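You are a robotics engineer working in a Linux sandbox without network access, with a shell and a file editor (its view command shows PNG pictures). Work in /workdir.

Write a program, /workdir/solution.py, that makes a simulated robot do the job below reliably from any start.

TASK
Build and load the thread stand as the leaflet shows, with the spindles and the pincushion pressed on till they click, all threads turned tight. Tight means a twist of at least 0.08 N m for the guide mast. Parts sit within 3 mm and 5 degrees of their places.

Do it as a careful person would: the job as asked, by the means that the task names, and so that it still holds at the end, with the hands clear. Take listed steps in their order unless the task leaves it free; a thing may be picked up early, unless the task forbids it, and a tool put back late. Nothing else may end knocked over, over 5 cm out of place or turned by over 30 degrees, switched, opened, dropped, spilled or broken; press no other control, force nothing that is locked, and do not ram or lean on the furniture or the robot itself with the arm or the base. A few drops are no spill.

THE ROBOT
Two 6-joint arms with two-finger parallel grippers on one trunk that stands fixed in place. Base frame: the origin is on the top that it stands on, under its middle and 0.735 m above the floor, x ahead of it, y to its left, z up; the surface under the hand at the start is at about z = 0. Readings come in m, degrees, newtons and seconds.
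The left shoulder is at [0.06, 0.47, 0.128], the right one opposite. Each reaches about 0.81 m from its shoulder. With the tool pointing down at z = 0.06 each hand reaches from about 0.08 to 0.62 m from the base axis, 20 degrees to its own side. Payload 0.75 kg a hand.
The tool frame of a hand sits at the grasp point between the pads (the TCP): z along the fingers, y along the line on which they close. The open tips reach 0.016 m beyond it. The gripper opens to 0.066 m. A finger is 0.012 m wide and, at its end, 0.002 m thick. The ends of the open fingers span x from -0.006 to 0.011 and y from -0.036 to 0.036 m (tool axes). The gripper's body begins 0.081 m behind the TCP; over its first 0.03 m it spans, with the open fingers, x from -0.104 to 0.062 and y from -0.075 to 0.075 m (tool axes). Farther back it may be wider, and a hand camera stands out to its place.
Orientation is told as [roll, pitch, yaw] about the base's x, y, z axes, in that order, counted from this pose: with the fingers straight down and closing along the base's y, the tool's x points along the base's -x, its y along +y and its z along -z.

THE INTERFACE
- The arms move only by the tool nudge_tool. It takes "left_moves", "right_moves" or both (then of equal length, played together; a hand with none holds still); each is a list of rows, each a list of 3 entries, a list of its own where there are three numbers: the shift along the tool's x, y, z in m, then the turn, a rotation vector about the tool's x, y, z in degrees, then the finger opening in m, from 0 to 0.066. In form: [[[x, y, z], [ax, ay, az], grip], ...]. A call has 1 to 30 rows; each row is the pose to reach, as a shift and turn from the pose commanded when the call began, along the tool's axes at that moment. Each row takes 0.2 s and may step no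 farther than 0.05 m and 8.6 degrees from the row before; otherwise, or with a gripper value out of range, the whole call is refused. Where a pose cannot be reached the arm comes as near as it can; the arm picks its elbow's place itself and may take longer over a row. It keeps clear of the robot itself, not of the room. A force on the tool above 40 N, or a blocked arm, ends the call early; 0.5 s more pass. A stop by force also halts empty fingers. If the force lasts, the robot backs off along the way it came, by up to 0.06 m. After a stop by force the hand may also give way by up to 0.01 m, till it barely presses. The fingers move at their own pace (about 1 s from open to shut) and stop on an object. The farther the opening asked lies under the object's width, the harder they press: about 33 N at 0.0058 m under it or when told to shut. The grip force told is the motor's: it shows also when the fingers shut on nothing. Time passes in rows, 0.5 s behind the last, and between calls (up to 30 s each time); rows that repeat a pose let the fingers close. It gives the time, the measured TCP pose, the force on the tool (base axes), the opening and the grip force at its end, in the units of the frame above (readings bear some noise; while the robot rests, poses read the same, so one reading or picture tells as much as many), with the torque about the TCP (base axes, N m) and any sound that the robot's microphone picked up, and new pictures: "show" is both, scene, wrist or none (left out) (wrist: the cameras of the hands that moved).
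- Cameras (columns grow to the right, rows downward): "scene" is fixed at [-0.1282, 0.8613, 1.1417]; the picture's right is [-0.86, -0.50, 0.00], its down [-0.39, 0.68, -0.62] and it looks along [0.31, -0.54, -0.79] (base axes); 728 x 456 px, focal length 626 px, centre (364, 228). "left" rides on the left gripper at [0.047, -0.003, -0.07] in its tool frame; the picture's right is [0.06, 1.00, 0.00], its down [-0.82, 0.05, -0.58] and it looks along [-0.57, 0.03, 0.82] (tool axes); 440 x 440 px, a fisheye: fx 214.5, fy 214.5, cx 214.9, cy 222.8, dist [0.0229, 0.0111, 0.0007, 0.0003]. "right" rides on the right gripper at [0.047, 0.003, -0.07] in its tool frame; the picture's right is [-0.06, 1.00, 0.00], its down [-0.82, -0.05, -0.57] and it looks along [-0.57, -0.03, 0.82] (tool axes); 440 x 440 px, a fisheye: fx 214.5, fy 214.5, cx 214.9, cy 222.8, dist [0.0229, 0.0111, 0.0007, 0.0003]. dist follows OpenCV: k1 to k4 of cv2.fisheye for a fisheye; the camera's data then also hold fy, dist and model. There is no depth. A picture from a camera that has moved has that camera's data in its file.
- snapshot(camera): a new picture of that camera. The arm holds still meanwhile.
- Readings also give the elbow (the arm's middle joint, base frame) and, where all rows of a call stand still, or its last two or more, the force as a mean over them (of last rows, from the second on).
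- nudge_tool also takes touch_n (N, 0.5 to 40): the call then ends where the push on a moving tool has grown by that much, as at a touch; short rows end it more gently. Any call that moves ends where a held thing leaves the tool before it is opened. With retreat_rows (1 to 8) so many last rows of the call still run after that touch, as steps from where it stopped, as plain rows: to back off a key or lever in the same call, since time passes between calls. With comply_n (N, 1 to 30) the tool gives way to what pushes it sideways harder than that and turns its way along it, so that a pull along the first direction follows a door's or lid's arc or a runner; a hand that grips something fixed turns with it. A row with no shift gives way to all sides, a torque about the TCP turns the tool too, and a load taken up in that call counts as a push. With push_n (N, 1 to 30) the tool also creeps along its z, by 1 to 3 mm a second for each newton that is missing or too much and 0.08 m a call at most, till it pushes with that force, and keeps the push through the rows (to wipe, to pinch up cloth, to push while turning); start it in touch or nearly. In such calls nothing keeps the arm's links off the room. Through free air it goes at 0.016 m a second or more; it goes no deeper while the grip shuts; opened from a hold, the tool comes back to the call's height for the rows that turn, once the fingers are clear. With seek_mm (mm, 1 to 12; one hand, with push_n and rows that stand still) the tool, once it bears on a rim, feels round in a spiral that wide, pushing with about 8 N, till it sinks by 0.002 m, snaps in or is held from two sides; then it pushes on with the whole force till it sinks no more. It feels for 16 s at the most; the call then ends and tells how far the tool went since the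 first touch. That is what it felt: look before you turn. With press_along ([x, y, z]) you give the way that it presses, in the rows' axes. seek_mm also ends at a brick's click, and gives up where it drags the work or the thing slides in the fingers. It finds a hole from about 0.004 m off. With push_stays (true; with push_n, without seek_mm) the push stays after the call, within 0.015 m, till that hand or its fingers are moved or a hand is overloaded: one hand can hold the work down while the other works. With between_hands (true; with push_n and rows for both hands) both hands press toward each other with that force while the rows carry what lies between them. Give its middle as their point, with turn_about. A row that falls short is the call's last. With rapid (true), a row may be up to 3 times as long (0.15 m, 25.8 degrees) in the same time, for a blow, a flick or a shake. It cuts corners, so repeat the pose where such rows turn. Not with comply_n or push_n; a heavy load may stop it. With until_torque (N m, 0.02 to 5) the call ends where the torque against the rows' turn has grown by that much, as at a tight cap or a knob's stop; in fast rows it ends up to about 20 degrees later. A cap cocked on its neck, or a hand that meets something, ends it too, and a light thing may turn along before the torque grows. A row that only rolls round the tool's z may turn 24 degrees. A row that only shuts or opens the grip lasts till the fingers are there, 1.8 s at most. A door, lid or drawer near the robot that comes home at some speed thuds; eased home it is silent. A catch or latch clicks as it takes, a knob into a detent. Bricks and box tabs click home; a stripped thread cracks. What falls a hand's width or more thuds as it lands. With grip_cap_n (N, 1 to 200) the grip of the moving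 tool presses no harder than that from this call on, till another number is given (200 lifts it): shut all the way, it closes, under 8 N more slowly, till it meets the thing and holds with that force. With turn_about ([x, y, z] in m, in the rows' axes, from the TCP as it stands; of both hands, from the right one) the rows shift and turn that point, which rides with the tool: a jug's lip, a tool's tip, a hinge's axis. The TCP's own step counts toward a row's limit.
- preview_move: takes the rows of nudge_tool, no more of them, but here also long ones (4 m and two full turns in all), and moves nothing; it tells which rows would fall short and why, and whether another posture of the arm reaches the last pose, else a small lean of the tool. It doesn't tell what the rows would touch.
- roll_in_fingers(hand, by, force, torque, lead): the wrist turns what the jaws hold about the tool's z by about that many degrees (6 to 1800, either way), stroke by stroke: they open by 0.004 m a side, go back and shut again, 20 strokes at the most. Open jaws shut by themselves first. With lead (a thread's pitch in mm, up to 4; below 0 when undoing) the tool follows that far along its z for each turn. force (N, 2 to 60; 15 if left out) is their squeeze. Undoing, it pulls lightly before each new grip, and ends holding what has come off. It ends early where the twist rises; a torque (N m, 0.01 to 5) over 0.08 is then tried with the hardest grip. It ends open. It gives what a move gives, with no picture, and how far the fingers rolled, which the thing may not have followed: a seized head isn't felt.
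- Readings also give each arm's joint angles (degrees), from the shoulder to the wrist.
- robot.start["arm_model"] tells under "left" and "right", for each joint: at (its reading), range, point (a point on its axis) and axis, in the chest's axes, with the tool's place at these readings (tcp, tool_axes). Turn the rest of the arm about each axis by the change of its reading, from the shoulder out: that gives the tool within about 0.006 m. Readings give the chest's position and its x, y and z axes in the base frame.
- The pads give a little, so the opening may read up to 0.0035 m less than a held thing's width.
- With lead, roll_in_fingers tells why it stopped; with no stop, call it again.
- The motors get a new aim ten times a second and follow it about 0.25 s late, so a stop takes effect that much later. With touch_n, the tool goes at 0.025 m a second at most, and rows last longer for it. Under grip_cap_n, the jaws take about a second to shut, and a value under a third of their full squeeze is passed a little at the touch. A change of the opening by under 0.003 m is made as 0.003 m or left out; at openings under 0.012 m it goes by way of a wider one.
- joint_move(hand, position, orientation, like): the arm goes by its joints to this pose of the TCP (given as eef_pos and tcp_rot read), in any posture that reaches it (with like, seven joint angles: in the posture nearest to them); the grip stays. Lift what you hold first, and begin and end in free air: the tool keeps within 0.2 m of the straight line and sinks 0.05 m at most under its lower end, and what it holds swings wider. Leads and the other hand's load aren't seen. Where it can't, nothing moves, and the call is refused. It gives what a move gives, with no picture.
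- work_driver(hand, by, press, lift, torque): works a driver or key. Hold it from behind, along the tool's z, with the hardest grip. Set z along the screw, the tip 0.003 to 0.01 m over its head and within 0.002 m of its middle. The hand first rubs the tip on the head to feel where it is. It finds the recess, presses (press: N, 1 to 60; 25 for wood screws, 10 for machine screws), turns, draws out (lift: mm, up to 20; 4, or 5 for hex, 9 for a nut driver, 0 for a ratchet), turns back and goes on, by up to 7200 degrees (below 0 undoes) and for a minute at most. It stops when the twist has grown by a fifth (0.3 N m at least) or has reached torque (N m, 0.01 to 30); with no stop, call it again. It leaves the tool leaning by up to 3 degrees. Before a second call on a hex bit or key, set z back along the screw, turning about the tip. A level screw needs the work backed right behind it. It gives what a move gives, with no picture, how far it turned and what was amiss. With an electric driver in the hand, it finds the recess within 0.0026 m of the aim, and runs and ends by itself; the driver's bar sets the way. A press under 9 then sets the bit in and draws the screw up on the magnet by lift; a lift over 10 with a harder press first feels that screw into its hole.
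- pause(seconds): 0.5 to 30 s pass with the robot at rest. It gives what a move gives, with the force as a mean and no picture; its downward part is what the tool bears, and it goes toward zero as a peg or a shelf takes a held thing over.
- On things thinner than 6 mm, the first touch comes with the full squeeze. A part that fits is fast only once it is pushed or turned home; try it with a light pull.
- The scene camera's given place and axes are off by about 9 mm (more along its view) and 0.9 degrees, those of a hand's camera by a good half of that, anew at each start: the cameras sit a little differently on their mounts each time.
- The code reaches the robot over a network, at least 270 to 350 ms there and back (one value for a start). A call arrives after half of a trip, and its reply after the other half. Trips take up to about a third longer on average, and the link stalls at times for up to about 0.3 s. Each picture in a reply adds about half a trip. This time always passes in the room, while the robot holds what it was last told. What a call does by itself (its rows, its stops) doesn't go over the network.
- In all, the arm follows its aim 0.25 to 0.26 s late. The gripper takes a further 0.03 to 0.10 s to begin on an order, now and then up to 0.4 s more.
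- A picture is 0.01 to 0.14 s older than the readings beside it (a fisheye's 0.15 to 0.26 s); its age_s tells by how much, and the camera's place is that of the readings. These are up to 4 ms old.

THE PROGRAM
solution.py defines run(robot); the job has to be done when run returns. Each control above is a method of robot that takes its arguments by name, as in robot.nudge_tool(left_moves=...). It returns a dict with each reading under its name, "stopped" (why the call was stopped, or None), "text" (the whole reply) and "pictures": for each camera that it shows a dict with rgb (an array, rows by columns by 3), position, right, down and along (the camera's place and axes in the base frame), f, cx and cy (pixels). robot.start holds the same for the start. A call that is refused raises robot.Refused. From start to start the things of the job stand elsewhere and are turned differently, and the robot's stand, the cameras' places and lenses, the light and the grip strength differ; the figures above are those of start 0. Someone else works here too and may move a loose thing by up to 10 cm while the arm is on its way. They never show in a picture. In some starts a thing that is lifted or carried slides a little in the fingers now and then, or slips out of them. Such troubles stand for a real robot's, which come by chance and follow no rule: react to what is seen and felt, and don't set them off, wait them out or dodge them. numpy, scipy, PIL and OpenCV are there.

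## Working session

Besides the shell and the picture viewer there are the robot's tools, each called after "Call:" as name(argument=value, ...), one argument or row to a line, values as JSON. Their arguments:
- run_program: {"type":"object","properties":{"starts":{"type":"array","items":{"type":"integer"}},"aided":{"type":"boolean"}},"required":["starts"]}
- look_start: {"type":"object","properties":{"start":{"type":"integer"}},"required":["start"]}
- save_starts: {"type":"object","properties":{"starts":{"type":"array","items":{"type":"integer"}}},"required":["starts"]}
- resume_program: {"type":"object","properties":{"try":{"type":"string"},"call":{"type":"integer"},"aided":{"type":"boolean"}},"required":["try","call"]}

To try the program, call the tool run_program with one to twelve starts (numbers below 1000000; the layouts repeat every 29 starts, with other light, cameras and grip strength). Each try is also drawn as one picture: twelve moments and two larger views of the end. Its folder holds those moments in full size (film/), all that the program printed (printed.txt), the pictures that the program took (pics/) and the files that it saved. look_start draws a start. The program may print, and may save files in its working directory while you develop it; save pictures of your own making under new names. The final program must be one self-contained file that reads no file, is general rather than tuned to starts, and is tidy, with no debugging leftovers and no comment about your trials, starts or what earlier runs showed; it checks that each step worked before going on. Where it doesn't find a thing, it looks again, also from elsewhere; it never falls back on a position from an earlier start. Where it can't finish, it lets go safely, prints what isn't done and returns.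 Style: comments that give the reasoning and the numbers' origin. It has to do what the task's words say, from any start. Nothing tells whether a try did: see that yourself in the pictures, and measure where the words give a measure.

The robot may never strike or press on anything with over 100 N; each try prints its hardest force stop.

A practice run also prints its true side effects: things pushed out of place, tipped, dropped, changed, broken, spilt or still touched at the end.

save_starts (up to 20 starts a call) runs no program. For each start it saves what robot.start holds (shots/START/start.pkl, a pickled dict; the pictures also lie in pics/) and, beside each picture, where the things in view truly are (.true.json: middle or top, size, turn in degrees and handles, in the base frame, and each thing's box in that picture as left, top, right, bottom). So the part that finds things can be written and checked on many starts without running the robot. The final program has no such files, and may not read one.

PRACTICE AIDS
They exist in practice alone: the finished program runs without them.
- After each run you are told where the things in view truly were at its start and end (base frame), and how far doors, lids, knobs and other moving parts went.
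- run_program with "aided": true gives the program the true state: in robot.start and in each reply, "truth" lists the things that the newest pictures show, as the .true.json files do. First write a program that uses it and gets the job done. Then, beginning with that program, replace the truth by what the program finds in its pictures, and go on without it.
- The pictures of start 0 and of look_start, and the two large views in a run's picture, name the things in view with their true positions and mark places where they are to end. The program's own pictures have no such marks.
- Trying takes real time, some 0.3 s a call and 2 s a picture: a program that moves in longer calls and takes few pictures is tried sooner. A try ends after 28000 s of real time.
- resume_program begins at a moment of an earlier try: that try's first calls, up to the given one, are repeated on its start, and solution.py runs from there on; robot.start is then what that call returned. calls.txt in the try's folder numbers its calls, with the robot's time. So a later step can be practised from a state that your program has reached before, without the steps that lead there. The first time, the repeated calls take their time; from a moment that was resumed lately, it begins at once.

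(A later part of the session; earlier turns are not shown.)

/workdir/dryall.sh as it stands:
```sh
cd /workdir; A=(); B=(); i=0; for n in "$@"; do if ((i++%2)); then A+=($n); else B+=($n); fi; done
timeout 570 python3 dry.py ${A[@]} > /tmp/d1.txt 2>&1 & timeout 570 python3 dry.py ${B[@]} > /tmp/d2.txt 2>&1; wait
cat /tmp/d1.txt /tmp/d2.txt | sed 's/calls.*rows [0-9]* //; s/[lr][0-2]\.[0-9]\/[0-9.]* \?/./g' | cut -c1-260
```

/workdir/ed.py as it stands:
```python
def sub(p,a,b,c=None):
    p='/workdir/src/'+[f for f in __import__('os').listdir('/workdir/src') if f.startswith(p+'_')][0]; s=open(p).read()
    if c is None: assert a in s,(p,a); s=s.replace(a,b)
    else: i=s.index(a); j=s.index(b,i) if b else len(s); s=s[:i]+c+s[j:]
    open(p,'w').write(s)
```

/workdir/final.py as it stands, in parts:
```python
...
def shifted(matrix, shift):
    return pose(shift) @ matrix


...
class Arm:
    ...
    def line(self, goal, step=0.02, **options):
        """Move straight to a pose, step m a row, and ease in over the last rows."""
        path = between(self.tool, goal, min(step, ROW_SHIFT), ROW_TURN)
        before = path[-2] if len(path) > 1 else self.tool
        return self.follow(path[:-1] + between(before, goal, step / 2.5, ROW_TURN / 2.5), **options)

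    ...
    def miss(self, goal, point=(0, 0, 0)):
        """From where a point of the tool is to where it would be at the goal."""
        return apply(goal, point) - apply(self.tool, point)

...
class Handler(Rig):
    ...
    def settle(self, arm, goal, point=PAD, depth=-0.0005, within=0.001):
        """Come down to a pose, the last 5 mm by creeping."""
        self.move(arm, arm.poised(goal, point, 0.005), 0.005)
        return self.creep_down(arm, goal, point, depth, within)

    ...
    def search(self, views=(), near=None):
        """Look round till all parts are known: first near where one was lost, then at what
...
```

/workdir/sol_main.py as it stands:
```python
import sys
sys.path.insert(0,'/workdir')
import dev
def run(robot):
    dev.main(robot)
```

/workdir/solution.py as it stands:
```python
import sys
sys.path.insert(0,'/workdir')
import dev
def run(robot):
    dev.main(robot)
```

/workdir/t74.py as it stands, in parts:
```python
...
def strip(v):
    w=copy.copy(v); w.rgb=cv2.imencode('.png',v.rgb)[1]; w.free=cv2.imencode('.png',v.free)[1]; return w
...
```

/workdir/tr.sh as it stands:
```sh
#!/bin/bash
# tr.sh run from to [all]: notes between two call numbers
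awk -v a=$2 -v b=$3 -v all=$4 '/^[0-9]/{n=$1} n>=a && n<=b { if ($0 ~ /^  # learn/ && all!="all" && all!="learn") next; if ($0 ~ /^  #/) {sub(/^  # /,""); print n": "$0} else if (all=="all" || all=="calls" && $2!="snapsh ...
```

```bash
cd /workdir && W=150 ./tr.sh 032_start14 681 725 all | grep -v "learn \[" | cut -c1-150 | grep -v "^[0-9]* snapshot" | head -70; echo; W=150 ./tr.sh 032_start9 950 964 all | grep -v "learn \[" | cut -c1-150
```

```text
681 {'left: 7} t1187.3 [272.3 110.4 149.3] [1.8, -22.1, -5.8] F[-0.3, -1.0, 3.2] T[0.13, 0.1, 0.07] w19.8 f32 
682: in hand cone holder [-0. -0. 0.1 0. 0.2 -0. ] 0.80 0.80
683 {'left: 5} t1191.5 [272.8 111.3 138.2] [2.6, -22.0, -6.1] F[0.5, -0.7, 2.4] T[0.11, 0.1, 0.09] w19.8 f32 
685 {'left: 1} t1193.3 [272.1 110.9 137. ] [2.3, -21.8, -6.1] F[0.6, -3.2, 0.9] T[0.06, -0.05, 0.02] w19.8 f32 
685: learn creep [0.28 -0.33 -3.7 ] behind 0.0 False [0.6 -3.2 0.9]
686 {'left: 1} t1194.4 [272.6 111.2 134.9] [2.2, -21.9, -6.0] F[1.1, -5.4, 0.7] T[0.11, 0.09, 0.09] w19.8 f31 
686: learn creep [-0.29 -0.61 -1.61] behind 0.0 False [1.1 -5.4 0.7]
687 {'left: 1} t1195.4 [272.6 111.3 134.8] [2.2, -22.0, -6.0] F[1.3, -3.3, 1.3] T[0.06, 0.08, 0.04] w19.8 f32 
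687: learn creep [-0.34 -0.72 -1.5 ] behind 0.0 False [1.3 -3.3 1.3]
688 {'left: 1} t1196.5 [272.2 110.7 134.7] [2.0, -21.9, -5.9] F[0.1, -1.5, -1.3] T[0.02, -0.07, -0.03] w19.8 f32 
688: learn creep [0.11 -0.02 -1.42] behind 0.0 False [0.1 -1.5 -1.3]
689 {'left: 1} t1197.5 [272.2 110.1 134.8] [1.8, -21.9, -5.9] F[1.7, -4.7, 1.9] T[0.19, -0.01, 0.05] w19.8 f32 
689: learn creep [0.11 0.68 -1.54] behind 0.9 True [1.7 -4.7 1.9]
690 {'left: 1} t1198.6 [272.1 110.2 134.5] [1.8, -21.9, -5.9] F[2.0, -5.6, 0.9] T[0.16, 0.01, 0.06] w19.8 f32 
690: learn creep [0.2 0.58 -1.25] behind 1.4 True [2. -5.6 0.9]
691 {'left: 1} t1199.7 [271.9 110.2 133.5] [1.7, -21.9, -5.9] F[2.6, -5.3, 0.9] T[0.12, 0.05, 0.06] w19.8 f33 
691: learn creep [0.4 0.62 -0.26] behind 1.2 True [2.6 -5.3 0.9]
692 {'left: 1} t1200.8 [272.4 110.6 132.5] [1.6, -21.9, -5.9] F[1.4, -4.7, 2.4] T[0.11, 0.03, 0.04] w19.8 f32 
692: learn creep [-0.12 0.27 0.72] behind 1.1 True [1.4 -4.7 2.4]
693 {'left: 1} t1201.8 [272. 110.6 131.9] [1.6, -21.9, -5.8] F[1.0, -4.3, 2.1] T[0.17, 0.05, 0.07] w19.8 f32 
693: learn creep [0.29 0.25 1.32] behind 1.3 True [1. -4.3 2.1]
694 {'left: 1} t1202.9 [272. 110.7 131.7] [1.6, -21.9, -5.9] F[0.2, -3.9, 2.6] T[0.11, 0.08, 0.05] w19.8 f32 
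694: learn creep [0.28 0.16 1.52] behind 1.9 True [0.2 -3.9 2.6]
695 {'left: 1} t1203.9 [272.2 111.2 129.5] [1.5, -22.0, -5.8] F[1.4, -5.4, 1.5] T[0.14, 0.11, 0.05] w19.8 f32 
695: learn creep [0.01 -0.32 3.71] behind 0.5 True [1.4 -5.4 1.5]
696 {'left: 1} t1205.0 [272.3 110.8 129.5] [1.4, -22.1, -5.9] F[2.3, -4.5, 1.2] T[0.14, 0.06, 0.08] w19.8 f32 
696: learn creep [-0.15 0.12 3.7 ] behind 1.3 True [2.3 -4.5 1.2]
697 {'left: 1} t1206.1 [272.1 111.2 128.9] [1.4, -22.1, -5.8] F[1.6, -4.9, 2.0] T[0.16, 0.11, 0.07] w19.8 f32 
697: learn creep [0.06 -0.28 4.31] behind 1.5 True [1.6 -4.9 2. ]
698 {'left: 1} t1207.1 [272. 111.3 128.7] [1.4, -22.1, -5.8] F[0.5, -5.3, 2.2] T[0.17, 0.08, 0.09] w19.8 f32 
698: learn creep [0.16 -0.39 4.51] behind 2.1 True [0.5 -5.3 2.2]
699 {'left: 1} t1208.2 [272.1 111.1 128.7] [1.3, -22.2, -5.7] F[0.4, -2.5, 1.5] T[0.1, 0.12, 0.08] w19.8 f32 
699: learn creep [0. -0.15 4.51] behind 2.9 True [0.4 -2.5 1.5]
700 {'left: 1} t1209.2 [272.6 110.5 127.3] [1.0, -22.4, -5.5] F[1.7, -3.5, 2.3] T[0.12, 0.13, 0.07] w19.8 f32 heard: pop
700: learn creep [-0.62 0.56 5.89] behind 2.3 True [1.7 -3.5 2.3]
701 {'left: 1} t1210.3 [272.4 111.5 125.6] [1.0, -22.5, -5.5] F[1.6, -4.1, 1.2] T[0.09, 0.1, 0.08] w19.8 f32 
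701: learn creep [-0.48 -0.46 7.6 ] behind 1.4 True [1.6 -4.1 1.2]
701: peck cone holder 0 [-0.56 0.35] sunk 7.6 [1.6 -4.1 1.2]
701: down cone holder [0. 0. -72.4] [1.6 -4.1 1.2]
702 {'left: 2} t1211.5 [272.3 111.6 125.5] [1.0, -22.5, -5.5] F[-1.0, -1.4, -0.7] T[-0.02, 0.02, 0.03] w19.8 f32 
703 {'left: 1} t1212.8 [272.3 111.7 125.5] [1.1, -22.5, -5.5] F[0.6, 0.8, -0.5] T[-0.19, 0.0, -0.02] w28.8 f0 
704 {'left: 11} t1215.8 [272.3 113.1 194.1] [1.3, -22.3, -5.3] F[0.4, -0.8, -4.5] T[-0.16, -0.06, -0.05] w28.8 f0 
705: seated cone holder [-0.18 0.04 3.08] 0.74
705: checkpoint step8_705 705
706 {'left: 15} t1220.6 [276.3 110.7 169.4] [2.6, 1.1, -64.0] F[-3.1, 5.4, -1.6] T[-0.12, 0.02, 0.02] w28.8 f0 
707: reach spindle [-0.06 -0.09 0.02] 0.61
708 {'left: 8} t1223.9 [273.6 109.4 143.7] [2.3, 0.9, -65.2] F[0.6, -2.2, 2.7] T[0.11, 0.14, 0.0] w28.8 f0 
709: reach spindle [0.3 -0.02 0.04] 0.62
710 {'left: 5} t1226.5 [273.7 109.5 130.7] [2.3, 0.8, -65.5] F[0.5, -0.2, 3.4] T[0.12, 0.16, 0.04] w28.8 f0 
711 {'left: 1} t1228.0 [273.8 109.4 130.3] [2.3, 0.8, -65.5] F[0.5, -0.7, 3.4] T[0.14, 0.09, 0.0] w0.0 f25 
712 {'left: 3} t1229.4 [273.5 109.8 126.1] [2.2, 1.3, -65.3] F[-0.2, -1.6, 2.8] T[0.13, 0.14, -0.04] w0.0 f25 
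713 {'left: 1} t1230.5 [273.6 110. 125. ] [2.2, 1.3, -65.3] F[3.1, -3.4, 2.4] T[0.12, 0.11, 0.0] w0.0 f26 
713: learn creep [0.11 -0.1 -5.1 ] behind 0.0 False [3.1 -3.4 2.4]
714 {'left: 1} t1231.5 [273.2 110.2 124.3] [2.2, 1.2, -65.3] F[1.8, -4.1, 1.9] T[0.12, 0.13, 0.04] w0.0 f25 
714: learn creep [0.49 -0.28 -4.4 ] behind 0.0 False [1.8 -4.1 1.9]
715 {'left: 1} t1232.6 [273.5 109.7 124.2] [2.3, 1.1, -65.3] F[0.9, -2.4, 2.7] T[0.06, 0.09, 0.04] w0.0 f26 
715: learn creep [0.15 0.22 -4.29] behind 0.0 False [0.9 -2.4 2.7]
716 {'left: 1} t1233.7 [273.9 109.8 122.3] [2.3, 0.9, -65.3] F[1.9, -4.5, 2.4] T[0.11, 0.12, 0.02] w0.0 f25 
716: learn creep [-0.3 0.17 -2.4 ] behind 0.0 False [1.9 -4.5 2.4]
717 {'left: 1} t1234.8 [273.9 109.6 121.6] [2.3, 0.8, -65.3] F[0.9, -2.2, 1.7] T[0.14, 0.13, -0.04] w0.0 f25 
717: learn creep [-0.32 0.39 -1.7 ] behind 0.1 False [0.9 -2.2 1.7]
718 {'left: 1} t1235.8 [273.5 110.5 119.9] [2.3, 1.0, -65.3] F[1.4, -3.8, 2.4] T[0.12, 0.11, -0.01] w0.0 f25 
718: learn creep [0.1 -0.55 -0. ] behind 0.0 True [1.4 -3.8 2.4]
719 {'left: 1} t1236.9 [273.5 110.5 119.5] [2.3, 0.9, -65.3] F[1.8, -3.9, 2.0] T[0.14, 0.14, 0.04] w0.0 f25 
719: learn creep [0.08 -0.53 0.39] behind 0.4 True [1.8 -3.9 2. ]
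720 {'left: 1} t1237.9 [273.4 110.4 119.3] [2.3, 0.9, -65.4] F[1.3, -3.3, 1.9] T[0.08, 0.14, 0.03] w0.0 f25 
720: learn creep [0.18 -0.43 0.59] behind 1.0 True [1.3 -3.3 1.9]
721 {'left: 1} t1239.0 [273.4 110.6 118.6] [2.3, 0.8, -65.2] F[2.3, -4.0, 9.1] T[0.13, 0.17, -0.01] w0.0 f25 heard: snap
721: learn creep [0.17 -0.61 1.29] behind 1.1 True [2.3 -4. 9.1]
722 {'left: 2} t1240.2 [273. 110.9 118.7] [2.2, 0.9, -65.2] F[1.3, -2.0, 0.2] T[0.12, -0.01, -0.03] w0.0 f24 

950 {'right: 1} t1567.7 [256.8 89. 154.6] [-4.6, 28.7, -144.3] F[1.3, 6.4, 1.7] T[-0.19, 0.03, -0.03] w36.1 f25 
950: learn creep [-0.31 -0.66 2.73] behind 4.2 True [1.3 6.4 1.7]
951 {'right: 1} t1568.7 [256.8 88.6 152.5] [-4.5, 28.6, -144.2] F[2.3, 7.1, 1.6] T[-0.18, 0.03, -0.05] w36.1 f24 
951: learn creep [-0.26 -0.15 4.83] behind 2.9 True [2.3 7.1 1.6]
952 {'right: 1} t1569.8 [256.5 88.2 151. ] [-4.5, 28.6, -144.2] F[1.2, 7.2, 1.1] T[-0.2, 0.08, -0.02] w35.8 f24 
952: learn creep [0.06 0.24 6.32] behind 2.2 True [1.2 7.2 1.1]
953 {'right: 1} t1570.8 [256.5 88.2 150.9] [-4.5, 28.6, -144.2] F[-0.7, 1.0, -0.9] T[-0.12, 0.06, -0.02] w35.8 f24 
953: learn creep [0.06 0.23 6.42] behind 2.9 True [-0.7 1. -0.9]
954 {'right: 1} t1571.9 [256.6 88.4 151. ] [-4.6, 28.6, -144.2] F[-0.4, -1.9, 0.0] T[-0.16, 0.03, -0.02] w35.8 f24 
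954: learn creep [0.02 -0.03 6.34] behind 3.8 True [-0.4 -1.9 0. ]
955 {'right: 1} t1572.9 [256.7 89.1 151.2] [-4.7, 28.7, -144.3] F[0.1, 2.7, 2.1] T[-0.16, 0.05, -0.05] w35.8 f24 
955: learn creep [-0.09 -0.85 6.13] behind 4.8 True [0.1 2.7 2.1]
956 {'right: 1} t1573.9 [256.6 88.7 149.4] [-4.7, 28.7, -144.3] F[2.2, 5.9, 1.9] T[-0.16, 0.12, -0.01] w35.8 f25 
956: learn creep [0.04 -0.47 7.92] behind 3.8 True [2.2 5.9 1.9]
957 {'right: 1} t1575.0 [256.5 88.6 149. ] [-4.7, 28.7, -144.3] F[0.8, 1.0, 0.3] T[-0.17, 0.13, -0.04] w35.8 f24 
957: learn creep [0.14 -0.37 8.32] behind 4.2 True [0.8 1. 0.3]
957: peck pink cone 0 [-0.37 -0.14] sunk 8.3 [0.8 1. 0.3]
958 {'right: 18, 'touch_n': 14} t1579.3 [261.5 91.6 106.6] [-5.2, 30.8, -144.4] F[-0.4, -3.7, -1.3] T[0.14, -0.06, 0.07] w35.3 f24 STOP:stopped in row
958: TROUBLE the pink cone sticks on its way down
958: checkpoint trouble11_958 958
959 {'left: 1} t1580.5 [341.8 367.5 265. ] [4.0, -2.4, -0.7] F[0.8, 0.3, 1.2] T[-0.1, -0.05, 0.0] w65.8 f0 
960 {'right: 30} t1588.7 [264.7 23.7 267.2] [-12.6, -10.3, 130.0] F[2.7, 5.3, 0.7] T[0.05, -0.06, -0.02] w35.3 f24 
961 {'right: 30} t1595.6 [267.8 -46.7 279.5] [13.5, 25.1, 2.3] F[6.7, 9.7, 3.1] T[0.13, -0.15, -0.12] w35.3 f24 
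962 {'right: 18} t1600.1 [268.5 -57.4 132.6] [1.0, 32.7, -22.5] F[0.4, 0.7, 2.9] T[-0.15, 0.11, 0.08] w35.3 f24 
963 snapshot {'camera': 'right'} 
963: in hand pink cone [1.1 -0.1 0.7 0.1 -3.9 -0. ] 0.31 0.77
964 {'right: 7} t1604.8 [271.2 -55.9 88.9] [1.1, 36.4, -22.6] F[-0.3, 0.4, 1.5] T[-0.11, 0.06, 0.11] w35.3 f24 
```

```bash
cd /workdir && cat > t104.py <<'E'
import re,glob,sys,numpy as np
for f in sorted(glob.glob('runs/%s_start*/trace.txt'%sys.argv[1])):
    L=[l.strip() for l in open(f)]; out=[]
    for i,l in enumerate(L):
        if 'touch_n' in l:
            pk=[x for x in L[i-3:i] if x.startswith('# peck')]
            nx=[x for x in L[i:i+5] if 'learn creep' in x]
            dn=[x for x in L[i:i+60] if x.startswith('# down')]
            if pk and 'cone' in pk[0]: out.append(('S' if 'STOP' in l else '')+(re.search(r'\[.*?\]',nx[0])[0] if nx else '-')+'>'+(re.search(r'\[.*?\]',dn[0])[0] if dn else ''))
    print(f[9:16],*[re.sub(r'(\.\d)\d','\\1',re.sub(' +',' ',o)) for o in out])
E
python3 t104.py 032
```

```text
start10 [ 0.7 -0.2 -5.7]>[ 0.3 0.2 -3.8] [-1.1 1.1 -4.3]>[ 0.4 -1.0 -4.2] [ 0.3 -0.8 -3.7]>[ 0.5 -0.0 -3.2]
start12 [-0.2 -0.8 -6.6 ]>[-0.2 0.6 -3.4] [ 0.3 -0.3 -4.1]>[ 0.5 1.1 -3.3] [ 0.1 0.6 -5.9 ]>[-0.2 1.9 -3.4]
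start14 [ 0.5 -0.4 -3.3]>[-0.6 -0.1 -3.2] [-1.2 0.1 -5.3]>[ 0.2 -0.0 -3.4] [-0.8 0.0 -9.1]>[-0.6 0.0 -2.6]
start15 [-0.0 -0.5 -3.7]>[-0.2 -0.1 -3.7] [-0.8 0.3 -5.9]>[-0.7 -0.6 -4.6 ] [ -0.5 0.5 -10.0]>[-0.4 -0.0 -3.1]
start17 [ 0.0 -0.2 -8.6]> [-1.3 -0.5 -8. ]>[ 1.4 2.4 -4.3] [-1.7 -0.7 -6.2]>[-0.1 0.9 -2.8]
start18 [-0.4 0.9 -5.9]>[-0.6 -0.3 -3.2] [ 1.0 1.0 -5.0]>[ 0.6 1.4 -4.1] [ 0.3 -0.7 -6.0]>[-0.4 1.6 -3.5]
start19 [-0.3 0.5 -5.8]>[-0.1 0.1 -3.2] [ 0.7 0. -7.1]>[-1.0 0.0 -3. ] [ 0.2 0.0 -4.6]>[ 0.1 0.6 -3.5]
start20
start21 [-0.3 0.5 -7.3]>[ 0.2 -0.3 -3.3] [-0.1 0.4 -3.6]>[-0.2 0.0 -3.3] [ 0.3 0.3 -3.8]>[-0.3 0.2 -3.8]
start24 [-0.2 -0.4 -6.3]>[-0.8 0.0 -3.5] [-0.2 0.8 -6.3 ]>[-0.4 -0.5 -3.8] [-0.0 -0.9 -7.3]>[-0.8 0.8 -3.6]
start25 [ 0.1 1.0 -4.7]>[-0.0 -0.2 -3.4] [ 0.3 0.0 -4.0]>[ 0.2 0.1 -3.9] [-0.0 -0.1 -5.0]>[-0.2 1.9 -4.5]
start9/ [-0.2 0.3 -5.1]>[-0.0 0.0 -3.3] [-0.0 -0.5 -4.8]>[-0.3 0.1 -3.2 ] S-> [ 1.1 0.4 -5.7]>[-0.8 -0.0 -3.4]
```

```bash
cd /workdir && python3 - <<'E'
from ed import sub
sub('p9',"""            if arm.miss(home)[2] < -0.02:
                arm.line(shifted(home, 0.007 * UP), 0.004, touch_n=14)
""","""            if kind in CONES:  # its foot has to pass the holder's top, which it would ram if a little off
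                past_holder = shifted(home, 0.027 * UP)
                if self.settle(arm, shifted(past_holder, 0.002 * UP), foot, 0.007) > 0.005:
                    arm.line(shifted(home, 0.007 * UP), 0.004, touch_n=14)
""")
sub('p9',"            if arm.miss(home)[2] > -0.02:\n","            if arm.miss(home)[2] > -0.018:\n")
E
sed -n '/def mount/,/def reach_for/p' src/p9_job.py; grep -n "at_height" src/*.py
```

```text
    def mount(self, number):
        step, kind = STEPS[number], STEPS[number].kind
        arm = next((arm for arm in self.arms.values() if arm.load), None) or self.fetch(step)
        self.thread_on(arm, number)
        thing, foot = arm.load, arm.load.in_hand[:3, 3]
        home = shifted(arm.tool, (self.goal(step).where[2, 3] - apply(arm.tool, foot)[2]) * UP)
        # A holder fits so closely that the hand would pry the spindle loose; it slides down by itself.
        if kind not in (MAST, HOLDER):
            if kind in CONES:  # its foot has to pass the holder's top, which it would ram if a little off
                past_holder = shifted(home, 0.027 * UP)
                if self.settle(arm, shifted(past_holder, 0.002 * UP), foot, 0.007) > 0.005:
                    arm.line(shifted(home, 0.007 * UP), 0.004, touch_n=14)
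            if arm.miss(home)[2] > -0.018:
                if self.creep_down(arm, home, foot, 0.007, np.inf) > 0.007 and kind is BAR:
                    raise Trouble("the guide bar finds nothing to rest on")
            if number in CLICKING:
                self.press(arm, number, foot, (8, 12, 16, 20))
            if arm.miss(home)[2] < -0.008 and number not in self.done:
                raise Trouble(f"the {kind.name} sticks on its way down")
        self.note("down", kind.name, arm.miss(home) / MM, arm.force)
        if kind is MAST:
            arm.bear(3, foot)
        if kind is MAST and thing.in_hand[2, 2] < -np.cos(5 * DEG):
            arm.load = None
            self.seat(number, thing)
            self.screw(arm, number)
        else:
            self.let_go(arm, kind.width + RELEASE_GAP, 0.07)
            self.calibration.doubt("plate", 0.001, 0.005)
            self.seat(number, thing)
        return arm

    def reach_for(self, thing, holds, opening):
src/p2_edges.py:54:    def at_height(self, pixel, z):
```

```bash
cd /workdir && python3 - <<'E'
from ed import sub
sub('p9',"            if kind in CONES:  # its foot","            if arm.miss(home)[2] > -0.018:","""            # A cone creeps over the holder's top, as it would ram that if it were a little off.
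            if kind in CONES and self.settle(arm, shifted(home, 0.03 * UP), foot, 0.008) > 0.005:
                arm.line(shifted(home, 0.007 * UP), 0.004, touch_n=14)
""")
E
sed -n 48,62p src/p2_edges.py; grep -l at_height *.py | tr '\n' ' '; bash dryall.sh 0 5 2>&1 | tail -5; cp -r src bak/src_run034; cp sol_main.py solution.py
```

```text
        flat = (np.asarray(pixel, float) - self.centre) / self.focal
        angle = radius = norm(flat) + 1e-9
        for _ in range(8):
            angle = radius / self._radius_factor(angle)
        return self.camera[:3, :3] @ np.r_[flat / radius * np.sin(angle), np.cos(angle)]

    def at_height(self, pixel, z):
        ray = self.ray(pixel)
        return self.camera[:3, 3] + ray * (z - self.camera[2, 3]) / min(ray[2], -1e-3)

    def shows(self, pixels):
        """Which pixels lie in the picture and are not covered."""
        index = np.round(pixels).astype(int)
        limit = np.array(self.free.shape[::-1]) - 3
        inside = ((index >= 3) & (index < limit)).all(-1)
final.py 5 ok 61s |  [324. 160.] 105 ['cone'] 0.0; aside cohol0.4 pir0.6 blcor1.2 becor0.9 picor1.3 blbor0.6 bebor0.9 pibor0.8 | cost ..l3.4/0.0 ........l4.8/0.0 ..l6.2/0.4 ....
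0 ok 61s |  [276. 128.] 90 ['cone', 'cone'] 0.0; aside cohol1.0 cohol0.8 pir3.0 becor1.5 picor1.2 blbor0.7 bebor0.8 pibor0.9 | cost ..........r3.7/0.0 .l4.0/0.0 .l5.1/0.4 ....
```

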